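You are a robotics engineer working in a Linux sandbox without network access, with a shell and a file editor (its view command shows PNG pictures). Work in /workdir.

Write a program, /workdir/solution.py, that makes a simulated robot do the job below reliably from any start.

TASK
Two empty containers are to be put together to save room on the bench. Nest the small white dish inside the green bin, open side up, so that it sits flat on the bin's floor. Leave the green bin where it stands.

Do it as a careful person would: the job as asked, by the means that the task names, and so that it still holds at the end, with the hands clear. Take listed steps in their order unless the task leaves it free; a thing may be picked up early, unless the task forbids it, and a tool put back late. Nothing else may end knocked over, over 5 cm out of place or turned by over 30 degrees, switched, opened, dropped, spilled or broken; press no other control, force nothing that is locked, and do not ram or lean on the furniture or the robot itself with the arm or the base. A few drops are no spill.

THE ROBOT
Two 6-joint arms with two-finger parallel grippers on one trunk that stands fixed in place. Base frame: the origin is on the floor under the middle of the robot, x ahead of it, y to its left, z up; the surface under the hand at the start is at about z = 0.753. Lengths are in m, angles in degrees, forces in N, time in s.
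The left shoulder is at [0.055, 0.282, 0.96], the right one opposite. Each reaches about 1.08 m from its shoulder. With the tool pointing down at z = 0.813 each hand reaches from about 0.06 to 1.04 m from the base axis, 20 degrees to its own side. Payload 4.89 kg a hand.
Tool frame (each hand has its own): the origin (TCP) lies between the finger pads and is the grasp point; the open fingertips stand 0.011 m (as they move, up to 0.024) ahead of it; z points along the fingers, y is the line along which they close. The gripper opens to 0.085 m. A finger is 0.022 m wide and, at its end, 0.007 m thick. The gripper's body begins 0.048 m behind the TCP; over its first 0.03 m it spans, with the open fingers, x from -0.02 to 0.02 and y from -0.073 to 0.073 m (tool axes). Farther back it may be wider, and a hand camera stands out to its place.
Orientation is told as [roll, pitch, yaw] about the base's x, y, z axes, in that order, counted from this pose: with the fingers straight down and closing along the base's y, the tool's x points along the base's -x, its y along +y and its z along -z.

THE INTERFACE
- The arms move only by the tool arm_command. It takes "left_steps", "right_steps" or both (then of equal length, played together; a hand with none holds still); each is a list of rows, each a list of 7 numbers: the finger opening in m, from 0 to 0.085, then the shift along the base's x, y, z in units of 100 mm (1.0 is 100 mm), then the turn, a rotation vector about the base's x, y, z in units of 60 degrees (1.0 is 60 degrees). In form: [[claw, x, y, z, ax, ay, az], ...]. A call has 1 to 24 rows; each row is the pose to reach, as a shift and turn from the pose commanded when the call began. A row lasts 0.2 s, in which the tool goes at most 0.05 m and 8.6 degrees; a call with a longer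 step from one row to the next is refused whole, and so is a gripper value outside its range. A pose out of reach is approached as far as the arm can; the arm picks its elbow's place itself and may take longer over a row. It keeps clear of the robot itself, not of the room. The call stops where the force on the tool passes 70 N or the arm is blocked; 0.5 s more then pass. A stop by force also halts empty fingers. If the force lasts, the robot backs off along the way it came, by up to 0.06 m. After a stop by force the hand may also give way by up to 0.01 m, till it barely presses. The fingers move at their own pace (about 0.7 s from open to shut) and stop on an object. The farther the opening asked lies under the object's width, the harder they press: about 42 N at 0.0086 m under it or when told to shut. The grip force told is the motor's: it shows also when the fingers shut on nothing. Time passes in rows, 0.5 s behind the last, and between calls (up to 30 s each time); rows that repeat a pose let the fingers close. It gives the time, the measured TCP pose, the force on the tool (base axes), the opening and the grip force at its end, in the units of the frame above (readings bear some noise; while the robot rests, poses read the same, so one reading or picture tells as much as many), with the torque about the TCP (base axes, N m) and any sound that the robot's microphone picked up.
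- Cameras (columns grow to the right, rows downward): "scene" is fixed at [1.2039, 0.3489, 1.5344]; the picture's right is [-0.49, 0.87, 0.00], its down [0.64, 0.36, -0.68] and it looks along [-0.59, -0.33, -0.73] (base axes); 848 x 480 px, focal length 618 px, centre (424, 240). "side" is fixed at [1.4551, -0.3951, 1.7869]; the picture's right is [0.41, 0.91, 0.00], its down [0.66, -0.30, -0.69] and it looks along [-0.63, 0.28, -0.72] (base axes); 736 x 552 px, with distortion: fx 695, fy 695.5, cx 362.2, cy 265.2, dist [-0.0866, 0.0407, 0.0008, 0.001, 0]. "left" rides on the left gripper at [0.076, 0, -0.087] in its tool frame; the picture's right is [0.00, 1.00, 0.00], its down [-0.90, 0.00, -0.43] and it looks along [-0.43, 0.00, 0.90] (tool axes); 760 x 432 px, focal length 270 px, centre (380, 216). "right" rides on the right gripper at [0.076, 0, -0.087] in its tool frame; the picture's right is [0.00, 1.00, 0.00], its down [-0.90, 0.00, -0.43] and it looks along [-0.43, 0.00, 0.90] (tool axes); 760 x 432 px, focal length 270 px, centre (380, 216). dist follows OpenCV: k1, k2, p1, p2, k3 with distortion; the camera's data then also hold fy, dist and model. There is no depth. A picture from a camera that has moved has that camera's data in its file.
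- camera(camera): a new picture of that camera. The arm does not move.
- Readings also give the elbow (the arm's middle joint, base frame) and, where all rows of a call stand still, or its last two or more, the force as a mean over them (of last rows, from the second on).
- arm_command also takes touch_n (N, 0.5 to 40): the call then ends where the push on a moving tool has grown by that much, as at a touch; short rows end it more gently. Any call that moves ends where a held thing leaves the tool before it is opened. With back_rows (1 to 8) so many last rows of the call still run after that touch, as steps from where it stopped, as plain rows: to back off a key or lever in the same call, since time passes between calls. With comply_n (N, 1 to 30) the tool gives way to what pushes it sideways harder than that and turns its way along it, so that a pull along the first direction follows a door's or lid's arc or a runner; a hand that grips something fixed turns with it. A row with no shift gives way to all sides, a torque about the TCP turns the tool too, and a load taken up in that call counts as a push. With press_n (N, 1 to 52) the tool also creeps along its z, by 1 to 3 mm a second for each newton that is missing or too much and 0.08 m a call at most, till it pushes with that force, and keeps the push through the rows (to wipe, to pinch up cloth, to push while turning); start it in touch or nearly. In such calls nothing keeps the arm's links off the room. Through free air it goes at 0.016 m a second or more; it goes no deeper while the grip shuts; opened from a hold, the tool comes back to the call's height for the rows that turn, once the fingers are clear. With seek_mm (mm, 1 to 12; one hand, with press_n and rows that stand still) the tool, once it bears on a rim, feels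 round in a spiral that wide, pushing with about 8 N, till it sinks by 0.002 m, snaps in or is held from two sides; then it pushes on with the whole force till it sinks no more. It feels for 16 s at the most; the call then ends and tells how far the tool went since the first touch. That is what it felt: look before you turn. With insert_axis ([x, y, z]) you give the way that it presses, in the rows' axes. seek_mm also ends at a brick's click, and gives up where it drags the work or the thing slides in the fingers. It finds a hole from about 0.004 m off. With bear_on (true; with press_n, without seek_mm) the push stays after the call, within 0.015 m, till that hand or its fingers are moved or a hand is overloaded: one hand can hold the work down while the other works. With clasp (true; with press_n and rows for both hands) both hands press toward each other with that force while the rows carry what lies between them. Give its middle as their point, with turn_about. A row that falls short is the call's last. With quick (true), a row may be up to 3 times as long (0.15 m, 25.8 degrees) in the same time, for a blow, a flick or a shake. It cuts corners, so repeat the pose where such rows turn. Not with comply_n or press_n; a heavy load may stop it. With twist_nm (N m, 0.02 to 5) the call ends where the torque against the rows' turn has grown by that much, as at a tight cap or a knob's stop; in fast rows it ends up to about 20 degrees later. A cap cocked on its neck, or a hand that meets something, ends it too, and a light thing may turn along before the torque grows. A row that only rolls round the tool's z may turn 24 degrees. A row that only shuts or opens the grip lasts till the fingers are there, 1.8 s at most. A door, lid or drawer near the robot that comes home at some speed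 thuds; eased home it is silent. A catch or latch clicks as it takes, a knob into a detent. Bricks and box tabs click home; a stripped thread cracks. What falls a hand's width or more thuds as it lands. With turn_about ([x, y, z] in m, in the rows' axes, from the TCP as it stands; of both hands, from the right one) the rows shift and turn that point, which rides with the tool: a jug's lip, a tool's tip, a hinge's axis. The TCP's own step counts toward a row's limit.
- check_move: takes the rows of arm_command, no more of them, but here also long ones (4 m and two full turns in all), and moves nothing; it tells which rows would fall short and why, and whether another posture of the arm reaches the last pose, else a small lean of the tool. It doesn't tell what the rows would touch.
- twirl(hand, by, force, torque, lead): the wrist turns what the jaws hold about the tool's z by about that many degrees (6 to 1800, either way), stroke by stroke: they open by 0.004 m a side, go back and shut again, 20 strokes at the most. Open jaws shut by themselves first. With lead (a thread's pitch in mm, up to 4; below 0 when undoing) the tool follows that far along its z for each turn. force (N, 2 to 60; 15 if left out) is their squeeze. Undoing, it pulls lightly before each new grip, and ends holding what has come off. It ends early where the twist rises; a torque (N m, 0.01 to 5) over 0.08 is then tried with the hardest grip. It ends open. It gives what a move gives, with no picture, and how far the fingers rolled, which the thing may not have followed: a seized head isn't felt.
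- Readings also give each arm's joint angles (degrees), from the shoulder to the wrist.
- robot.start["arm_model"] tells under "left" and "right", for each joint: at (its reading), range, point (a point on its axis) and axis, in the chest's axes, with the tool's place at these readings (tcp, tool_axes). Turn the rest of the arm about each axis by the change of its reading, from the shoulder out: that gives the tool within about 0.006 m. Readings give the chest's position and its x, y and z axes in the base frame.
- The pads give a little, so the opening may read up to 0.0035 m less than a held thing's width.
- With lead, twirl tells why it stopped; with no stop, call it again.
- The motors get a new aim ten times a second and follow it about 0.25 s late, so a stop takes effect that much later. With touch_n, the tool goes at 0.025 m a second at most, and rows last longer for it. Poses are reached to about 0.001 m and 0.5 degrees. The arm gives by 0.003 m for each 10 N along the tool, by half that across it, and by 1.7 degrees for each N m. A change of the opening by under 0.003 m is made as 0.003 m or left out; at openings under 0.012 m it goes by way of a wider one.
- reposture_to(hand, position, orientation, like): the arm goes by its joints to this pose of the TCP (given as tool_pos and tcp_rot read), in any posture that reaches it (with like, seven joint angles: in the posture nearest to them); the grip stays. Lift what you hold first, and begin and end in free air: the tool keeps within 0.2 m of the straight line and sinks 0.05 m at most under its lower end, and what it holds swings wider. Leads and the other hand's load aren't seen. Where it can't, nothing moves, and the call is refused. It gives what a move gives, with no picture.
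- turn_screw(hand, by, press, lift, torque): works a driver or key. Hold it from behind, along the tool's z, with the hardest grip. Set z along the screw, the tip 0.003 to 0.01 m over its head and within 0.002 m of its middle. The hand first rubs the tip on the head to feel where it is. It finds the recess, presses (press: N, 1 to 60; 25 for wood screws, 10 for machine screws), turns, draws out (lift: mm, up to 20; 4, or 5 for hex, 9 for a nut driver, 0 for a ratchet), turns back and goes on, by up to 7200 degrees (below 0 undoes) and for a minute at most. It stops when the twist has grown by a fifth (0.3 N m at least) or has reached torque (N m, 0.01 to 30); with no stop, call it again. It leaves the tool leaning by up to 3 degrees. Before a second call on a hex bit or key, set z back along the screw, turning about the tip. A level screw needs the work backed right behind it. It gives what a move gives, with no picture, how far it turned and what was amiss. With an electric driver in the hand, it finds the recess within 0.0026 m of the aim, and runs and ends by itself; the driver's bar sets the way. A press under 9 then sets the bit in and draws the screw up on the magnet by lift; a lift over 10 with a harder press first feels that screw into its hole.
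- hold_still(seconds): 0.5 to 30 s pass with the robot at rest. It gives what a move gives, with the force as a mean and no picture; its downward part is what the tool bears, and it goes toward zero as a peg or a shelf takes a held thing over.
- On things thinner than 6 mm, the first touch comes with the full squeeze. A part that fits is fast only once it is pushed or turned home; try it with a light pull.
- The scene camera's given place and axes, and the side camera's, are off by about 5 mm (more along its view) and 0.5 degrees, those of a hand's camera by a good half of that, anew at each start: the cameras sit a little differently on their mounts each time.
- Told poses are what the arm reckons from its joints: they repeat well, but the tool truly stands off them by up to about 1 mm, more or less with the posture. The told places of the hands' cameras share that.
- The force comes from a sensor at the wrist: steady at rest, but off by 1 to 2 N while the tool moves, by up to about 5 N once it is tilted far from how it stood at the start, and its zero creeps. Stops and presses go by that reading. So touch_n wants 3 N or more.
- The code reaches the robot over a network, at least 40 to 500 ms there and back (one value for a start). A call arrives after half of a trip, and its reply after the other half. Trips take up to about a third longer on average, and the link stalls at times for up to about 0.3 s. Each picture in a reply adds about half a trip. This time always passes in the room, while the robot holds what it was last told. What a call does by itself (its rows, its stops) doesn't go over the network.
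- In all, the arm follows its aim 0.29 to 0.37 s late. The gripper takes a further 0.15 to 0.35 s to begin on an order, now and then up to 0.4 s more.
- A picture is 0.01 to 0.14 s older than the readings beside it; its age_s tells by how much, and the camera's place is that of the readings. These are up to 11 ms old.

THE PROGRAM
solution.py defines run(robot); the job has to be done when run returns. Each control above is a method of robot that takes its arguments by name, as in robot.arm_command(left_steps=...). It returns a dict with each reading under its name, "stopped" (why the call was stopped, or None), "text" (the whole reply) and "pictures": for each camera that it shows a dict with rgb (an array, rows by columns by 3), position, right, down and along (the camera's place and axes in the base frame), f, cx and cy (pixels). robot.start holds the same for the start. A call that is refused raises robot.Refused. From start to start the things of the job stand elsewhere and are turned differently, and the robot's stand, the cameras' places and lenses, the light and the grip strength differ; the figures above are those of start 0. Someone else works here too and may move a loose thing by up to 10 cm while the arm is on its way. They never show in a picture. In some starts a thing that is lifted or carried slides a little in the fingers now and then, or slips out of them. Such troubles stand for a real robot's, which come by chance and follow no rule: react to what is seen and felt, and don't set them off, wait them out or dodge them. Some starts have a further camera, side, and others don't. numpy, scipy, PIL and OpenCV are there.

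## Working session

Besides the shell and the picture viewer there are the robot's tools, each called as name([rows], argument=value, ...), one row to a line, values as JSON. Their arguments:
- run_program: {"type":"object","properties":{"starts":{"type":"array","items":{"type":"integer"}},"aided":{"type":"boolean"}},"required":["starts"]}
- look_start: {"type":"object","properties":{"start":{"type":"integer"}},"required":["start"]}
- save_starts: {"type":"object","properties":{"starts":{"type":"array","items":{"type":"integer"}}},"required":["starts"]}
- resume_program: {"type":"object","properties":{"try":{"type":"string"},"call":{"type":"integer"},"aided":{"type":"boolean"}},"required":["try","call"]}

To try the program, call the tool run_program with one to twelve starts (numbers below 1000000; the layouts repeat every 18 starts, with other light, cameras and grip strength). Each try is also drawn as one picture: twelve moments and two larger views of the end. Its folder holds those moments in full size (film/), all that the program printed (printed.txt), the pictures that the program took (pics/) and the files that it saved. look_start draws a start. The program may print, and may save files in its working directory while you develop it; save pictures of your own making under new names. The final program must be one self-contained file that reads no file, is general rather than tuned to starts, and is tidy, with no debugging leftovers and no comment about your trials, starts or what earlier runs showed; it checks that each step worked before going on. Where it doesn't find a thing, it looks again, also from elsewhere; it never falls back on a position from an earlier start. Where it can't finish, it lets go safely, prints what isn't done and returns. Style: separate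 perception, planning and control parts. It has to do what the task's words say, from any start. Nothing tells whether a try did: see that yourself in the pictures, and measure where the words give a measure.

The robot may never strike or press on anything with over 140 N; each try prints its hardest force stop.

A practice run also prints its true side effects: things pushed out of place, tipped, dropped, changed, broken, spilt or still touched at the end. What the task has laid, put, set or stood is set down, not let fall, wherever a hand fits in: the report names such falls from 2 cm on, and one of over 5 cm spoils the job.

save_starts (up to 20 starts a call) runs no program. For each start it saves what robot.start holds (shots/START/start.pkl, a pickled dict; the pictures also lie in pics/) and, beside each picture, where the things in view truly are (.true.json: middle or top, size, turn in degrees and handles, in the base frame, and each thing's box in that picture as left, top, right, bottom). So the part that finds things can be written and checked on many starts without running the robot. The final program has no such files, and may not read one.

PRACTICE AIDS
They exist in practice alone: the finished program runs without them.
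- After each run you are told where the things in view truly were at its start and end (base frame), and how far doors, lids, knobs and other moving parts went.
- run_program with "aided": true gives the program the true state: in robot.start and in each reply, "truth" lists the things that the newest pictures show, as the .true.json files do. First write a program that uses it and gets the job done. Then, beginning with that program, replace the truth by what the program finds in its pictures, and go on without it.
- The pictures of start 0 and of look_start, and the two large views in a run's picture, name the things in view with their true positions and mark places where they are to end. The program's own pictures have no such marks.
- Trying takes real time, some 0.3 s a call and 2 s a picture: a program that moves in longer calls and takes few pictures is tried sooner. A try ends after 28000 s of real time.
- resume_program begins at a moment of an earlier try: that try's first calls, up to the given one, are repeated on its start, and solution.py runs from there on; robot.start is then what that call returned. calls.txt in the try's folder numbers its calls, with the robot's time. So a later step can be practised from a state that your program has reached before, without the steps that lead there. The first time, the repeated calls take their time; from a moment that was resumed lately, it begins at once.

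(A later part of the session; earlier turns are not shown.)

run_program(starts=[72,73,74,75,76,77,78,79,80,81,82,83], aided=false)

```text
start 72: the program ran to its end; ended at 79 s after 29 calls; force stops 0; side effects: none; picture: runs/027_start72/film.png
truly, at the start (base frame, m): screw dish middle [0.918, 0.07, 0.762], turned -141.0 degrees; green tested bin top [0.828, -0.106, 0.755], turned -81.0 degrees; tester lid middle [0.589, 0.238, 0.834], turned to -0.0 degrees (shut 0.0, open 100.0); test button middle [0.598, 0.355, 0.807], slid to -0.0 (shut 0.0, open 0.004); tester power switch middle [0.599, 0.393, 0.808], turned to -12.0 degrees (shut -12.0, open 12.0); circuit board tester middle [0.588, 0.28, 0.796], turned 90.0 degrees; circuit board middle [0.801, 0.346, 0.771], turned 96.0 degrees; supply mains plug middle [0.555, -0.288, 0.819], turned 180.0 degrees; tester mains plug middle [0.655, -0.288, 0.819], turned 180.0 degrees; circuit board middle [0.822, 0.426, 0.777], turned 38.0 degrees; circuit board middle [0.854, 0.351, 0.772], turned -86.0 degrees; circuit board middle [0.877, 0.354, 0.784], turned 65.0 degrees; circuit board middle [0.849, 0.425, 0.776], turned 65.0 degrees; circuit board middle [0.872, 0.419, 0.774], turned 41.0 degrees; silicone key strip middle [0.863, 0.233, 0.768], turned 178.0 degrees; broad dust brush middle [0.739, 0.54, 0.768], turned -88.0 degrees
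truly, at the end (base frame, m): screw dish middle [0.847, -0.104, 0.766], turned -170.0 degrees; green tested bin top [0.828, -0.106, 0.755], turned -81.0 degrees; green tested bin middle [0.828, -0.106, 0.783], turned -81.0 degrees; red reject bin middle [0.65, 0.055, 0.783], turned 91.0 degrees; circuit board middle [0.651, 0.055, 0.762], turned -177.0 degrees; ink pad middle [0.815, -0.242, 0.761], turned 90.0 degrees; tester mains cord middle [0.575, -0.077, 0.766]; tester mains plug middle [0.655, -0.288, 0.819], turned 180.0 degrees; inspection stamp middle [0.95, -0.235, 0.792], turned -180.0 degrees; silicone key strip middle [0.857, 0.167, 0.768], turned 177.0 degrees; supply mains plug middle [0.555, -0.288, 0.819], turned 180.0 degrees; silicone key strip middle [0.861, 0.189, 0.768], turned 177.0 degrees; key strip tray middle [0.86, 0.2, 0.771], turned 88.0 degrees; silicone key strip middle [0.857, 0.211, 0.768], turned 179.0 degrees; silicone key strip middle [0.863, 0.233, 0.768], turned 178.0 degrees; tester lid middle [0.589, 0.238, 0.834], turned to -0.0 degrees (shut 0.0, open 100.0)
truly, parts that move: tester lid turns from 0 (shut) to 100 (open) degrees: -0 at the start, -0 to -0 on the way, -0 at the end; test button slides from 0 (shut) to 4 (open) mm: -0 at the start, -0 to -0 on the way, -0 at the end; tester power switch turns from -12 (shut) to 12 (open) degrees: -12 at the start, -12 to -12 on the way, -12 at the end
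Done: the white dish lies flat in the green bin, open side up.

start 73: the program ran to its end; ended at 71 s after 27 calls; force stops 0; side effects: none; picture: runs/027_start73/film.png
truly, at the start (base frame, m): screw dish middle [0.923, -0.014, 0.762], turned -28.0 degrees; green tested bin top [0.893, -0.154, 0.755], turned -89.0 degrees; supply mains plug middle [0.605, -0.338, 0.819], turned 180.0 degrees; tester mains plug middle [0.705, -0.338, 0.819], turned 180.0 degrees; tester lid middle [0.639, 0.188, 0.834], turned to -0.0 degrees (shut 0.0, open 100.0); tester mains cord middle [0.625, -0.127, 0.766]; test button middle [0.648, 0.305, 0.807], slid to -0.0 (shut 0.0, open 0.004); tester power switch middle [0.649, 0.343, 0.808], turned to -12.0 degrees (shut -12.0, open 12.0); circuit board tester middle [0.638, 0.23, 0.796], turned 90.0 degrees; supply mains cord middle [0.562, 0.191, 0.761]; red reject bin middle [0.7, 0.005, 0.783], turned 91.0 degrees; circuit board middle [0.701, 0.005, 0.762], turned -177.0 degrees; circuit board middle [0.851, 0.296, 0.771], turned 96.0 degrees; ink pad middle [0.865, -0.292, 0.761], turned 90.0 degrees
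truly, at the end (base frame, m): screw dish middle [0.914, -0.153, 0.766], turned 1.0 degrees; green tested bin top [0.893, -0.154, 0.755], turned -89.0 degrees; green tested bin middle [0.893, -0.154, 0.783], turned -89.0 degrees; ink pad middle [0.865, -0.292, 0.761], turned 90.0 degrees; inspection stamp middle [1.0, -0.285, 0.792], turned -180.0 degrees; tester mains plug middle [0.705, -0.338, 0.819], turned 180.0 degrees; tester power switch middle [0.649, 0.343, 0.808], turned to -12.0 degrees (shut -12.0, open 12.0); red reject bin middle [0.7, 0.005, 0.783], turned 91.0 degrees; test button middle [0.648, 0.305, 0.807], slid to -0.0 (shut 0.0, open 0.004); circuit board middle [0.701, 0.005, 0.762], turned -177.0 degrees; tester mains cord middle [0.625, -0.127, 0.766]; silicone key strip middle [0.907, 0.117, 0.768], turned 177.0 degrees; tester lid middle [0.639, 0.188, 0.834], turned to -0.0 degrees (shut 0.0, open 100.0); silicone key strip middle [0.911, 0.139, 0.768], turned 177.0 degrees; supply mains plug middle [0.605, -0.338, 0.819], turned 180.0 degrees; circuit board tester middle [0.638, 0.23, 0.796], turned 90.0 degrees
truly, parts that move: tester lid turns from 0 (shut) to 100 (open) degrees: -0 at the start, -0 to -0 on the way, -0 at the end; test button slides from 0 (shut) to 4 (open) mm: -0 at the start, -0 to -0 on the way, -0 at the end; tester power switch turns from -12 (shut) to 12 (open) degrees: -12 at the start, -12 to -12 on the way, -12 at the end
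Done: the white dish lies flat in the green bin, open side up.

start 74: the program ran to its end; ended at 83 s after 28 calls; force stops 0; side effects: none; picture: runs/027_start74/film.png
truly, at the start (base frame, m): screw dish middle [0.917, -0.018, 0.762], turned 155.0 degrees; green tested bin top [0.85, -0.15, 0.755], turned 90.0 degrees; tester lid middle [0.589, 0.188, 0.834], turned to -0.0 degrees (shut 0.0, open 100.0); supply mains plug middle [0.555, -0.338, 0.819], turned 180.0 degrees; tester mains plug middle [0.655, -0.338, 0.819], turned 180.0 degrees; circuit board tester middle [0.588, 0.23, 0.796], turned 90.0 degrees; test button middle [0.598, 0.305, 0.807], slid to -0.0 (shut 0.0, open 0.004); supply mains cord middle [0.512, 0.191, 0.761]; tester mains cord middle [0.575, -0.127, 0.766]; tester power switch middle [0.599, 0.343, 0.808], turned to -12.0 degrees (shut -12.0, open 12.0); red reject bin middle [0.65, 0.005, 0.783], turned 91.0 degrees; circuit board middle [0.651, 0.005, 0.762], turned -177.0 degrees
truly, at the end (base frame, m): screw dish middle [0.87, -0.151, 0.766], turned 180.0 degrees; green tested bin top [0.85, -0.15, 0.755], turned 90.0 degrees; green tested bin middle [0.85, -0.15, 0.783], turned 90.0 degrees; inspection stamp middle [0.95, -0.285, 0.792], turned -180.0 degrees; ink pad middle [0.815, -0.292, 0.761], turned 90.0 degrees; tester lid middle [0.589, 0.188, 0.834], turned to -0.0 degrees (shut 0.0, open 100.0); test button middle [0.598, 0.305, 0.807], slid to -0.0 (shut 0.0, open 0.004); tester power switch middle [0.599, 0.343, 0.808], turned to -12.0 degrees (shut -12.0, open 12.0); tester mains plug middle [0.655, -0.338, 0.819], turned 180.0 degrees; red reject bin middle [0.65, 0.005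, 0.783], turned 91.0 degrees; silicone key strip middle [0.857, 0.117, 0.768], turned 177.0 degrees; circuit board middle [0.651, 0.005, 0.762], turned -177.0 degrees; circuit board tester middle [0.588, 0.23, 0.796], turned 90.0 degrees; silicone key strip middle [0.861, 0.139, 0.768], turned 177.0 degrees; tester mains cord middle [0.575, -0.127, 0.766]; supply mains cord middle [0.512, 0.191, 0.761]
truly, parts that move: tester lid turns from 0 (shut) to 100 (open) degrees: -0 at the start, -0 to -0 on the way, -0 at the end; test button slides from 0 (shut) to 4 (open) mm: -0 at the start, -0 to -0 on the way, -0 at the end; tester power switch turns from -12 (shut) to 12 (open) degrees: -12 at the start, -12 to -12 on the way, -12 at the end
Done: the white dish lies flat in the green bin, open side up.

start 75: the program ran to its end; ended at 178 s after 63 calls; force stops 0; side effects: none; picture: runs/027_start75/film.png
truly, at the start (base frame, m): screw dish middle [0.898, 0.023, 0.762], turned 112.0 degrees; green tested bin top [0.9, -0.1, 0.755], turned 90.0 degrees; tester lid middle [0.639, 0.238, 0.834], turned to -0.0 degrees (shut 0.0, open 100.0); supply mains plug middle [0.605, -0.288, 0.819], turned 180.0 degrees; circuit board tester middle [0.638, 0.28, 0.796], turned 90.0 degrees; supply mains cord middle [0.562, 0.241, 0.761]; tester mains plug middle [0.705, -0.288, 0.819], turned 180.0 degrees; test button middle [0.648, 0.355, 0.807], slid to -0.0 (shut 0.0, open 0.004); tester power switch middle [0.649, 0.393, 0.808], turned to -12.0 degrees (shut -12.0, open 12.0); tester mains cord middle [0.625, -0.077, 0.766]; red reject bin middle [0.7, 0.055, 0.783], turned 91.0 degrees; circuit board middle [0.701, 0.055,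 0.762], turned -177.0 degrees
truly, at the end (base frame, m): screw dish middle [0.9, -0.101, 0.766], turned 90.0 degrees; green tested bin top [0.9, -0.1, 0.755], turned 90.0 degrees; green tested bin middle [0.9, -0.1, 0.783], turned 90.0 degrees; red reject bin middle [0.7, 0.055, 0.783], turned 91.0 degrees; circuit board middle [0.701, 0.055, 0.762], turned -177.0 degrees; tester mains cord middle [0.625, -0.077, 0.766]; silicone key strip middle [0.907, 0.167, 0.768], turned 177.0 degrees; tester mains plug middle [0.705, -0.288, 0.819], turned 180.0 degrees; ink pad middle [0.865, -0.242, 0.761], turned 90.0 degrees; silicone key strip middle [0.911, 0.189, 0.768], turned 177.0 degrees; key strip tray middle [0.91, 0.2, 0.771], turned 88.0 degrees; silicone key strip middle [0.907, 0.211, 0.768], turned 179.0 degrees; inspection stamp middle [1.0, -0.235, 0.792], turned -180.0 degrees; tester lid middle [0.639, 0.238, 0.834], turned to -0.0 degrees (shut 0.0, open 100.0); supply mains plug middle [0.605, -0.288, 0.819], turned 180.0 degrees; silicone key strip middle [0.913, 0.233, 0.768], turned 178.0 degrees
truly, parts that move: tester lid turns from 0 (shut) to 100 (open) degrees: -0 at the start, -0 to -0 on the way, -0 at the end; test button slides from 0 (shut) to 4 (open) mm: -0 at the start, -0 to -0 on the way, -0 at the end; tester power switch turns from -12 (shut) to 12 (open) degrees: -12 at the start, -12 to -12 on the way, -12 at the end; spring test pins slides from 0 (shut) to 2 (open) mm: -0 at the start, -0 to -0 on the way, -0 at the end
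Done: the white dish lies flat in the green bin, open side up.

start 76: the program ran to its end; ended at 80 s after 29 calls; force stops 0; side effects: none; picture: runs/027_start76/film.png
truly, at the start (base frame, m): screw dish middle [0.914, -0.03, 0.762], turned 44.0 degrees; green tested bin top [0.749, -0.092, 0.755], turned 76.0 degrees; tester mains plug middle [0.605, -0.288, 0.819], turned 180.0 degrees; supply mains plug middle [0.505, -0.288, 0.819], turned 180.0 degrees; tester lid middle [0.539, 0.238, 0.834], turned to -0.0 degrees (shut 0.0, open 100.0); circuit board tester middle [0.538, 0.28, 0.796], turned 90.0 degrees; test button middle [0.548, 0.355, 0.807], slid to -0.0 (shut 0.0, open 0.004); supply mains cord middle [0.462, 0.241, 0.761]; tester power switch middle [0.549, 0.393, 0.808], turned to -12.0 degrees (shut -12.0, open 12.0); ink pad middle [0.765, -0.242, 0.761], turned 90.0 degrees; red reject bin middle [0.6, 0.055, 0.783], turned 91.0 degrees; tester mains cord middle [0.525, -0.077, 0.766]; circuit board middle [0.601, 0.055, 0.762], turned -177.0 degrees; green tested bin middle [0.749, -0.092, 0.783], turned 76.0 degrees; inspection stamp middle [0.9, -0.235, 0.792], turned -180.0 degrees; circuit board middle [0.751, 0.346, 0.771], turned 96.0 degrees
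truly, at the end (base frame, m): screw dish middle [0.724, -0.09, 0.766], turned -14.0 degrees; green tested bin top [0.749, -0.092, 0.755], turned 76.0 degrees; green tested bin middle [0.749, -0.092, 0.783], turned 76.0 degrees; ink pad middle [0.765, -0.242, 0.761], turned 90.0 degrees; supply mains plug middle [0.505, -0.288, 0.819], turned 180.0 degrees; tester mains plug middle [0.605, -0.288, 0.819], turned 180.0 degrees; red reject bin middle [0.6, 0.055, 0.783], turned 91.0 degrees; inspection stamp middle [0.9, -0.235, 0.792], turned -180.0 degrees; circuit board middle [0.601, 0.055, 0.762], turned -177.0 degrees; tester mains cord middle [0.525, -0.077, 0.766]; silicone key strip middle [0.807, 0.167, 0.768], turned 177.0 degrees; silicone key strip middle [0.811, 0.189, 0.768], turned 177.0 degrees; key strip tray middle [0.81, 0.2, 0.771], turned 88.0 degrees; silicone key strip middle [0.807, 0.211, 0.768], turned 179.0 degrees; silicone key strip middle [0.813, 0.233, 0.768], turned 178.0 degrees; tester lid middle [0.539, 0.238, 0.834], turned to -0.0 degrees (shut 0.0, open 100.0)
truly, parts that move: tester lid turns from 0 (shut) to 100 (open) degrees: -0 at the start, -0 to -0 on the way, -0 at the end; test button slides from 0 (shut) to 4 (open) mm: -0 at the start, -0 to -0 on the way, -0 at the end; tester power switch turns from -12 (shut) to 12 (open) degrees: -12 at the start, -12 to -12 on the way, -12 at the end
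Done: the white dish lies flat in the green bin, open side up.

start 77: the program ran to its end; ended at 107 s after 39 calls; force stops 0; side effects: none; picture: runs/027_start77/film.png
truly, at the start (base frame, m): screw dish middle [0.757, 0.086, 0.762], turned -64.0 degrees; green tested bin top [0.8, -0.05, 0.755], turned 90.0 degrees; tester lid middle [0.539, 0.288, 0.834], turned to -0.0 degrees (shut 0.0, open 100.0); supply mains plug middle [0.505, -0.238, 0.819], turned 180.0 degrees; tester mains plug middle [0.605, -0.238, 0.819], turned 180.0 degrees; test button middle [0.548, 0.405, 0.807], slid to -0.0 (shut 0.0, open 0.004); circuit board tester middle [0.538, 0.33, 0.796], turned 90.0 degrees; tester power switch middle [0.549, 0.443, 0.808], turned to -12.0 degrees (shut -12.0, open 12.0); supply mains cord middle [0.462, 0.291, 0.761]; tester mains cord middle [0.525, -0.027, 0.766]; red reject bin middle [0.6, 0.105, 0.783], turned 91.0 degrees; circuit board middle [0.601, 0.105, 0.762], turned -177.0 degrees; circuit board middle [0.751, 0.396, 0.771], turned 96.0 degrees; ink pad middle [0.765, -0.192, 0.761], turned 90.0 degrees; silicone key strip middle [0.807, 0.261, 0.768], turned 179.0 degrees; silicone key strip middle [0.813, 0.283, 0.768], turned 178.0 degrees
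truly, at the end (base frame, m): screw dish middle [0.821, -0.052, 0.766], turned 0.0 degrees; green tested bin top [0.8, -0.05, 0.755], turned 90.0 degrees; green tested bin middle [0.8, -0.05, 0.783], turned 90.0 degrees; supply mains plug middle [0.505, -0.238, 0.819], turned 180.0 degrees; inspection stamp middle [0.9, -0.185, 0.792], turned -180.0 degrees; ink pad middle [0.765, -0.192, 0.761], turned 90.0 degrees; tester mains plug middle [0.605, -0.238, 0.819], turned 180.0 degrees; red reject bin middle [0.6, 0.105, 0.783], turned 91.0 degrees; circuit board middle [0.601, 0.105, 0.762], turned -177.0 degrees; silicone key strip middle [0.807, 0.217, 0.768], turned 177.0 degrees; tester mains cord middle [0.525, -0.027, 0.766]; silicone key strip middle [0.811, 0.239, 0.768], turned 177.0 degrees; key strip tray middle [0.81, 0.25, 0.771], turned 88.0 degrees; silicone key strip middle [0.807, 0.261, 0.768], turned 179.0 degrees; silicone key strip middle [0.813, 0.283, 0.768], turned 178.0 degrees; lot card middle [0.934, 0.25, 0.761], turned 90.0 degrees
truly, parts that move: tester lid turns from 0 (shut) to 100 (open) degrees: -0 at the start, -0 to -0 on the way, -0 at the end; test button slides from 0 (shut) to 4 (open) mm: -0 at the start, -0 to -0 on the way, -0 at the end; tester power switch turns from -12 (shut) to 12 (open) degrees: -12 at the start, -12 to -12 on the way, -12 at the end; spring test pins slides from 0 (shut) to 2 (open) mm: -0 at the start, -0 to -0 on the way, -0 at the end
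Done: the white dish lies flat in the green bin, open side up.

start 78: the program ran to its end; ended at 106 s after 38 calls; force stops 0; side effects: none; picture: runs/027_start78/film.png
truly, at the start (base frame, m): screw dish middle [0.888, -0.02, 0.762], turned 108.0 degrees; green tested bin top [0.829, -0.148, 0.755], turned 85.0 degrees; tester lid middle [0.539, 0.188, 0.834], turned to -0.0 degrees (shut 0.0, open 100.0); tester mains plug middle [0.605, -0.338, 0.819], turned -180.0 degrees; supply mains plug middle [0.505, -0.338, 0.819], turned -180.0 degrees; circuit board tester middle [0.538, 0.23, 0.796], turned 90.0 degrees; test button middle [0.548, 0.305, 0.807], slid to -0.0 (shut 0.0, open 0.004); red reject bin middle [0.6, 0.005, 0.783], turned 91.0 degrees; tester power switch middle [0.548, 0.343, 0.808], turned to -12.0 degrees (shut -12.0, open 12.0); circuit board middle [0.601, 0.006, 0.762], turned -177.0 degrees; ink pad middle [0.765, -0.292, 0.761], turned 90.0 degrees; supply mains cord middle [0.462, 0.191, 0.761]; silicone key strip middle [0.807, 0.161, 0.768], turned 179.0 degrees; silicone key strip middle [0.807, 0.117, 0.768], turned 177.0 degrees; silicone key strip middle [0.811, 0.139, 0.768], turned 177.0 degrees; key strip tray middle [0.81, 0.15, 0.771], turned 88.0 degrees
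truly, at the end (base frame, m): screw dish middle [0.81, -0.147, 0.766], turned 175.0 degrees; green tested bin top [0.829, -0.148, 0.755], turned 85.0 degrees; green tested bin middle [0.829, -0.148, 0.783], turned 85.0 degrees; tester lid middle [0.539, 0.188, 0.834], turned to -0.0 degrees (shut 0.0, open 100.0); test button middle [0.548, 0.305, 0.807], slid to -0.0 (shut 0.0, open 0.004); tester power switch middle [0.548, 0.343, 0.808], turned to -12.0 degrees (shut -12.0, open 12.0); inspection stamp middle [0.9, -0.285, 0.792], turned -180.0 degrees; ink pad middle [0.765, -0.292, 0.761], turned 90.0 degrees; circuit board tester middle [0.538, 0.23, 0.796], turned 90.0 degrees; supply mains cord middle [0.462, 0.191, 0.761]; circuit board middle [0.751, 0.296, 0.771], turned 96.0 degrees; tester mains plug middle [0.605, -0.338, 0.819], turned -180.0 degrees; silicone key strip middle [0.807, 0.117, 0.768], turned 177.0 degrees; red reject bin middle [0.6, 0.005, 0.783], turned 91.0 degrees; circuit board middle [0.771, 0.376, 0.777], turned 38.0 degrees; circuit board middle [0.601, 0.006, 0.762], turned -177.0 degrees
truly, parts that move: tester lid turns from 0 (shut) to 100 (open) degrees: -0 at the start, -0 to -0 on the way, -0 at the end; test button slides from 0 (shut) to 4 (open) mm: -0 at the start, -0 to -0 on the way, -0 at the end; tester power switch turns from -12 (shut) to 12 (open) degrees: -12 at the start, -12 to -12 on the way, -12 at the end
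Done: the white dish lies flat in the green bin, open side up.

start 79: the program ran to its end; ended at 139 s after 50 calls; force stops 0; side effects: none; picture: runs/027_start79/film.png
truly, at the start (base frame, m): screw dish middle [0.87, 0.072, 0.762], turned 49.0 degrees; green tested bin top [0.8, -0.05, 0.755], turned 90.0 degrees; tester lid middle [0.539, 0.288, 0.834], turned to -0.0 degrees (shut 0.0, open 100.0); tester mains plug middle [0.605, -0.238, 0.819], turned 180.0 degrees; supply mains plug middle [0.505, -0.238, 0.819], turned 180.0 degrees; circuit board tester middle [0.538, 0.33, 0.796], turned 90.0 degrees; test button middle [0.548, 0.405, 0.807], slid to -0.0 (shut 0.0, open 0.004); supply mains cord middle [0.462, 0.291, 0.761]; tester power switch middle [0.549, 0.443, 0.808], turned to -12.0 degrees (shut -12.0, open 12.0); red reject bin middle [0.6, 0.105, 0.783], turned 91.0 degrees; circuit board middle [0.601, 0.105, 0.762], turned -177.0 degrees; tester mains cord middle [0.525, -0.027, 0.766]; ink pad middle [0.765, -0.192, 0.761], turned 90.0 degrees; circuit board middle [0.751, 0.396, 0.771], turned 96.0 degrees; silicone key strip middle [0.807, 0.261, 0.768], turned 179.0 degrees; silicone key strip middle [0.807, 0.217, 0.768], turned 177.0 degrees
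truly, at the end (base frame, m): screw dish middle [0.814, -0.05, 0.766], turned 0.0 degrees; green tested bin top [0.8, -0.051, 0.755], turned 90.0 degrees; green tested bin middle [0.8, -0.051, 0.783], turned 90.0 degrees; ink pad middle [0.765, -0.192, 0.761], turned 90.0 degrees; inspection stamp middle [0.9, -0.185, 0.792], turned -180.0 degrees; supply mains plug middle [0.505, -0.238, 0.819], turned 180.0 degrees; tester mains plug middle [0.605, -0.238, 0.819], turned 180.0 degrees; red reject bin middle [0.6, 0.105, 0.783], turned 91.0 degrees; circuit board middle [0.601, 0.105, 0.762], turned -177.0 degrees; silicone key strip middle [0.807, 0.217, 0.768], turned 177.0 degrees; tester mains cord middle [0.525, -0.027, 0.766]; silicone key strip middle [0.811, 0.239, 0.768], turned 177.0 degrees; key strip tray middle [0.81, 0.25, 0.771], turned 88.0 degrees; silicone key strip middle [0.807, 0.261, 0.768], turned 179.0 degrees; silicone key strip middle [0.813, 0.283, 0.768], turned 178.0 degrees; lot card middle [0.934, 0.25, 0.761], turned 90.0 degrees
truly, parts that move: tester lid turns from 0 (shut) to 100 (open) degrees: -0 at the start, -0 to -0 on the way, -0 at the end; test button slides from 0 (shut) to 4 (open) mm: -0 at the start, -0 to -0 on the way, -0 at the end; tester power switch turns from -12 (shut) to 12 (open) degrees: -12 at the start, -12 to -12 on the way, -12 at the end
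Done: the white dish lies flat in the green bin, open side up.

start 80: the program ran to its end; ended at 194 s after 76 calls; force stops 0; side effects: none; picture: runs/027_start80/film.png
truly, at the start (base frame, m): screw dish middle [0.915, 0.054, 0.762], turned 144.0 degrees; green tested bin top [0.912, -0.089, 0.755], turned 88.0 degrees; tester mains plug middle [0.655, -0.288, 0.819], turned 180.0 degrees; supply mains plug middle [0.555, -0.288, 0.819], turned 180.0 degrees; tester lid middle [0.589, 0.238, 0.834], turned to -0.0 degrees (shut 0.0, open 100.0); tester mains cord middle [0.575, -0.077, 0.766]; circuit board tester middle [0.588, 0.28, 0.796], turned 90.0 degrees; test button middle [0.598, 0.355, 0.807], slid to -0.0 (shut 0.0, open 0.004); ink pad middle [0.815, -0.242, 0.761], turned 90.0 degrees; supply mains cord middle [0.512, 0.241, 0.761]; tester power switch middle [0.599, 0.393, 0.808], turned to -12.0 degrees (shut -12.0, open 12.0); red reject bin middle [0.65, 0.055, 0.783], turned 91.0 degrees; circuit board middle [0.651, 0.055, 0.762], turned -177.0 degrees; green tested bin middle [0.912, -0.089, 0.783], turned 88.0 degrees; inspection stamp middle [0.95, -0.235, 0.792], turned -180.0 degrees; circuit board middle [0.801, 0.346, 0.771], turned 96.0 degrees
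truly, at the end (base frame, m): screw dish middle [0.932, -0.089, 0.766], turned 178.0 degrees; green tested bin top [0.912, -0.089, 0.755], turned 88.0 degrees; green tested bin middle [0.912, -0.089, 0.783], turned 88.0 degrees; inspection stamp middle [0.95, -0.235, 0.792], turned -180.0 degrees; ink pad middle [0.815, -0.242, 0.761], turned 90.0 degrees; tester lid middle [0.589, 0.238, 0.834], turned to -0.0 degrees (shut 0.0, open 100.0); test button middle [0.598, 0.355, 0.807], slid to -0.0 (shut 0.0, open 0.004); tester power switch middle [0.599, 0.393, 0.808], turned to -12.0 degrees (shut -12.0, open 12.0); tester mains plug middle [0.655, -0.288, 0.819], turned 180.0 degrees; circuit board tester middle [0.588, 0.28, 0.796], turned 90.0 degrees; red reject bin middle [0.65, 0.055, 0.783], turned 91.0 degrees; silicone key strip middle [0.857, 0.167, 0.768], turned 177.0 degrees; circuit board middle [0.651, 0.055, 0.762], turned -177.0 degrees; supply mains cord middle [0.512, 0.241, 0.761]; silicone key strip middle [0.861, 0.189, 0.768], turned 177.0 degrees; tester mains cord middle [0.575, -0.077, 0.766]
truly, parts that move: tester lid turns from 0 (shut) to 100 (open) degrees: -0 at the start, -0 to -0 on the way, -0 at the end; test button slides from 0 (shut) to 4 (open) mm: -0 at the start, -0 to -0 on the way, -0 at the end; tester power switch turns from -12 (shut) to 12 (open) degrees: -12 at the start, -12 to -12 on the way, -12 at the end
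Done: the white dish lies flat in the green bin, open side up.

start 81: the program ran to its end; ended at 88 s after 28 calls; force stops 0; side effects: none; picture: runs/027_start81/film.png
truly, at the start (base frame, m): screw dish middle [0.899, 0.073, 0.762], turned -2.0 degrees; green tested bin top [0.929, -0.093, 0.755], turned 77.0 degrees; supply mains plug middle [0.555, -0.288, 0.819], turned 180.0 degrees; tester lid middle [0.589, 0.238, 0.834], turned to -0.0 degrees (shut 0.0, open 100.0); tester mains plug middle [0.655, -0.288, 0.819], turned 180.0 degrees; circuit board tester middle [0.588, 0.28, 0.796], turned 90.0 degrees; test button middle [0.598, 0.355, 0.807], slid to -0.0 (shut 0.0, open 0.004); supply mains cord middle [0.512, 0.241, 0.761]; tester power switch middle [0.599, 0.393, 0.808], turned to -12.0 degrees (shut -12.0, open 12.0); red reject bin middle [0.65, 0.055, 0.783], turned 91.0 degrees; circuit board middle [0.651, 0.055, 0.762], turned -177.0 degrees; tester mains cord middle [0.575, -0.077, 0.766]
truly, at the end (base frame, m): screw dish middle [0.954, -0.1, 0.766], turned -14.0 degrees; green tested bin top [0.929, -0.093, 0.755], turned 77.0 degrees; green tested bin middle [0.929, -0.093, 0.783], turned 77.0 degrees; inspection stamp middle [0.95, -0.235, 0.792], turned -180.0 degrees; ink pad middle [0.815, -0.242, 0.761], turned 90.0 degrees; tester lid middle [0.589, 0.238, 0.834], turned to -0.0 degrees (shut 0.0, open 100.0); tester mains plug middle [0.655, -0.288, 0.819], turned 180.0 degrees; test button middle [0.598, 0.355, 0.807], slid to -0.0 (shut 0.0, open 0.004); tester power switch middle [0.599, 0.393, 0.808], turned to -12.0 degrees (shut -12.0, open 12.0); red reject bin middle [0.65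, 0.055, 0.783], turned 91.0 degrees; silicone key strip middle [0.857, 0.167, 0.768], turned 177.0 degrees; circuit board tester middle [0.588, 0.28, 0.796], turned 90.0 degrees; circuit board middle [0.651, 0.055, 0.762], turned -177.0 degrees; tester mains cord middle [0.575, -0.077, 0.766]; silicone key strip middle [0.861, 0.189, 0.768], turned 177.0 degrees; supply mains cord middle [0.512, 0.241, 0.761]
truly, parts that move: tester lid turns from 0 (shut) to 100 (open) degrees: -0 at the start, -0 to -0 on the way, -0 at the end; test button slides from 0 (shut) to 4 (open) mm: -0 at the start, -0 to -0 on the way, -0 at the end; tester power switch turns from -12 (shut) to 12 (open) degrees: -12 at the start, -12 to -12 on the way, -12 at the end
Done: the white dish lies flat in the green bin, open side up.

start 82: the program ran to its end; ended at 85 s after 29 calls; force stops 0; side effects: none; picture: runs/027_start82/film.png
truly, at the start (base frame, m): screw dish middle [0.971, 0.078, 0.762], turned -90.0 degrees; green tested bin top [0.9, -0.05, 0.755], turned 90.0 degrees; supply mains plug middle [0.605, -0.238, 0.819], turned 180.0 degrees; tester lid middle [0.639, 0.288, 0.834], turned to -0.0 degrees (shut 0.0, open 100.0); tester mains plug middle [0.705, -0.238, 0.819], turned 180.0 degrees; supply mains cord middle [0.562, 0.291, 0.761]; circuit board tester middle [0.638, 0.33, 0.796], turned 90.0 degrees; red reject bin middle [0.7, 0.105, 0.783], turned 91.0 degrees; test button middle [0.648, 0.405, 0.807], slid to -0.0 (shut 0.0, open 0.004); circuit board middle [0.701, 0.105, 0.762], turned -177.0 degrees; tester mains cord middle [0.625, -0.027, 0.766]; tester power switch middle [0.649, 0.443, 0.808], turned to -12.0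 degrees (shut -12.0, open 12.0); ink pad middle [0.865, -0.192, 0.761], turned 90.0 degrees
truly, at the end (base frame, m): screw dish middle [0.9, -0.052, 0.766], turned -90.0 degrees; green tested bin top [0.9, -0.05, 0.755], turned 90.0 degrees; green tested bin middle [0.9, -0.05, 0.783], turned 90.0 degrees; red reject bin middle [0.7, 0.105, 0.783], turned 91.0 degrees; circuit board middle [0.701, 0.105, 0.762], turned -177.0 degrees; supply mains plug middle [0.605, -0.238, 0.819], turned 180.0 degrees; tester mains cord middle [0.625, -0.027, 0.766]; ink pad middle [0.865, -0.192, 0.761], turned 90.0 degrees; tester mains plug middle [0.705, -0.238, 0.819], turned 180.0 degrees; silicone key strip middle [0.907, 0.217, 0.768], turned 177.0 degrees; inspection stamp middle [1.0, -0.185, 0.792], turned -180.0 degrees; silicone key strip middle [0.911, 0.239, 0.768], turned 177.0 degrees; key strip tray middle [0.91, 0.25, 0.771], turned 88.0 degrees; silicone key strip middle [0.907, 0.261, 0.768], turned 179.0 degrees; silicone key strip middle [0.913, 0.283, 0.768], turned 178.0 degrees; tester lid middle [0.639, 0.288, 0.834], turned to -0.0 degrees (shut 0.0, open 100.0)
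truly, parts that move: tester lid turns from 0 (shut) to 100 (open) degrees: -0 at the start, -0 to -0 on the way, -0 at the end; test button slides from 0 (shut) to 4 (open) mm: -0 at the start, -0 to -0 on the way, -0 at the end; tester power switch turns from -12 (shut) to 12 (open) degrees: -12 at the start, -12 to -12 on the way, -12 at the end
Done: the white dish lies flat in the green bin, open side up.

start 83: the program ran to its end; ended at 108 s after 39 calls; force stops 0; side effects: none; picture: runs/027_start83/film.png
truly, at the start (base frame, m): screw dish middle [0.875, 0.057, 0.762], turned -111.0 degrees; green tested bin top [0.8, -0.1, 0.755], turned 90.0 degrees; tester mains plug middle [0.605, -0.288, 0.819], turned -180.0 degrees; tester lid middle [0.539, 0.238, 0.834], turned to -0.0 degrees (shut 0.0, open 100.0); supply mains plug middle [0.505, -0.288, 0.819], turned -180.0 degrees; ink pad middle [0.765, -0.242, 0.761], turned 90.0 degrees; circuit board tester middle [0.538, 0.28, 0.796], turned 90.0 degrees; red reject bin middle [0.6, 0.055, 0.783], turned 91.0 degrees; test button middle [0.548, 0.355, 0.807], slid to -0.0 (shut 0.0, open 0.004); supply mains cord middle [0.462, 0.241, 0.761]; circuit board middle [0.601, 0.056, 0.762], turned -177.0 degrees; inspection stamp middle [0.9, -0.235, 0.792], turned -180.0 degrees; tester power switch middle [0.548, 0.393, 0.808], turned to -12.0 degrees (shut -12.0, open 12.0); green tested bin middle [0.8, -0.1, 0.783], turned 90.0 degrees; tester mains cord middle [0.525, -0.077, 0.766]; silicone key strip middle [0.807, 0.167, 0.768], turned 177.0 degrees
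truly, at the end (base frame, m): screw dish middle [0.82, -0.098, 0.766], turned 0.0 degrees; green tested bin top [0.8, -0.1, 0.755], turned 90.0 degrees; green tested bin middle [0.8, -0.1, 0.783], turned 90.0 degrees; tester mains plug middle [0.605, -0.288, 0.819], turned -180.0 degrees; ink pad middle [0.765, -0.242, 0.761], turned 90.0 degrees; inspection stamp middle [0.9, -0.235, 0.792], turned -180.0 degrees; supply mains plug middle [0.505, -0.288, 0.819], turned -180.0 degrees; red reject bin middle [0.6, 0.055, 0.783], turned 91.0 degrees; circuit board middle [0.601, 0.056, 0.762], turned -177.0 degrees; silicone key strip middle [0.807, 0.167, 0.768], turned 177.0 degrees; tester mains cord middle [0.525, -0.077, 0.766]; silicone key strip middle [0.811, 0.189, 0.768], turned 177.0 degrees; key strip tray middle [0.81, 0.2, 0.771], turned 88.0 degrees; silicone key strip middle [0.807, 0.211, 0.768], turned 179.0 degrees; silicone key strip middle [0.813, 0.233, 0.768], turned 178.0 degrees; lot card middle [0.934, 0.2, 0.761], turned 90.0 degrees
truly, parts that move: tester lid turns from 0 (shut) to 100 (open) degrees: -0 at the start, -0 to -0 on the way, -0 at the end; test button slides from 0 (shut) to 4 (open) mm: -0 at the start, -0 to -0 on the way, -0 at the end; tester power switch turns from -12 (shut) to 12 (open) degrees: -12 at the start, -12 to -12 on the way, -12 at the end
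Done: the white dish lies flat in the green bin, open side up.
```

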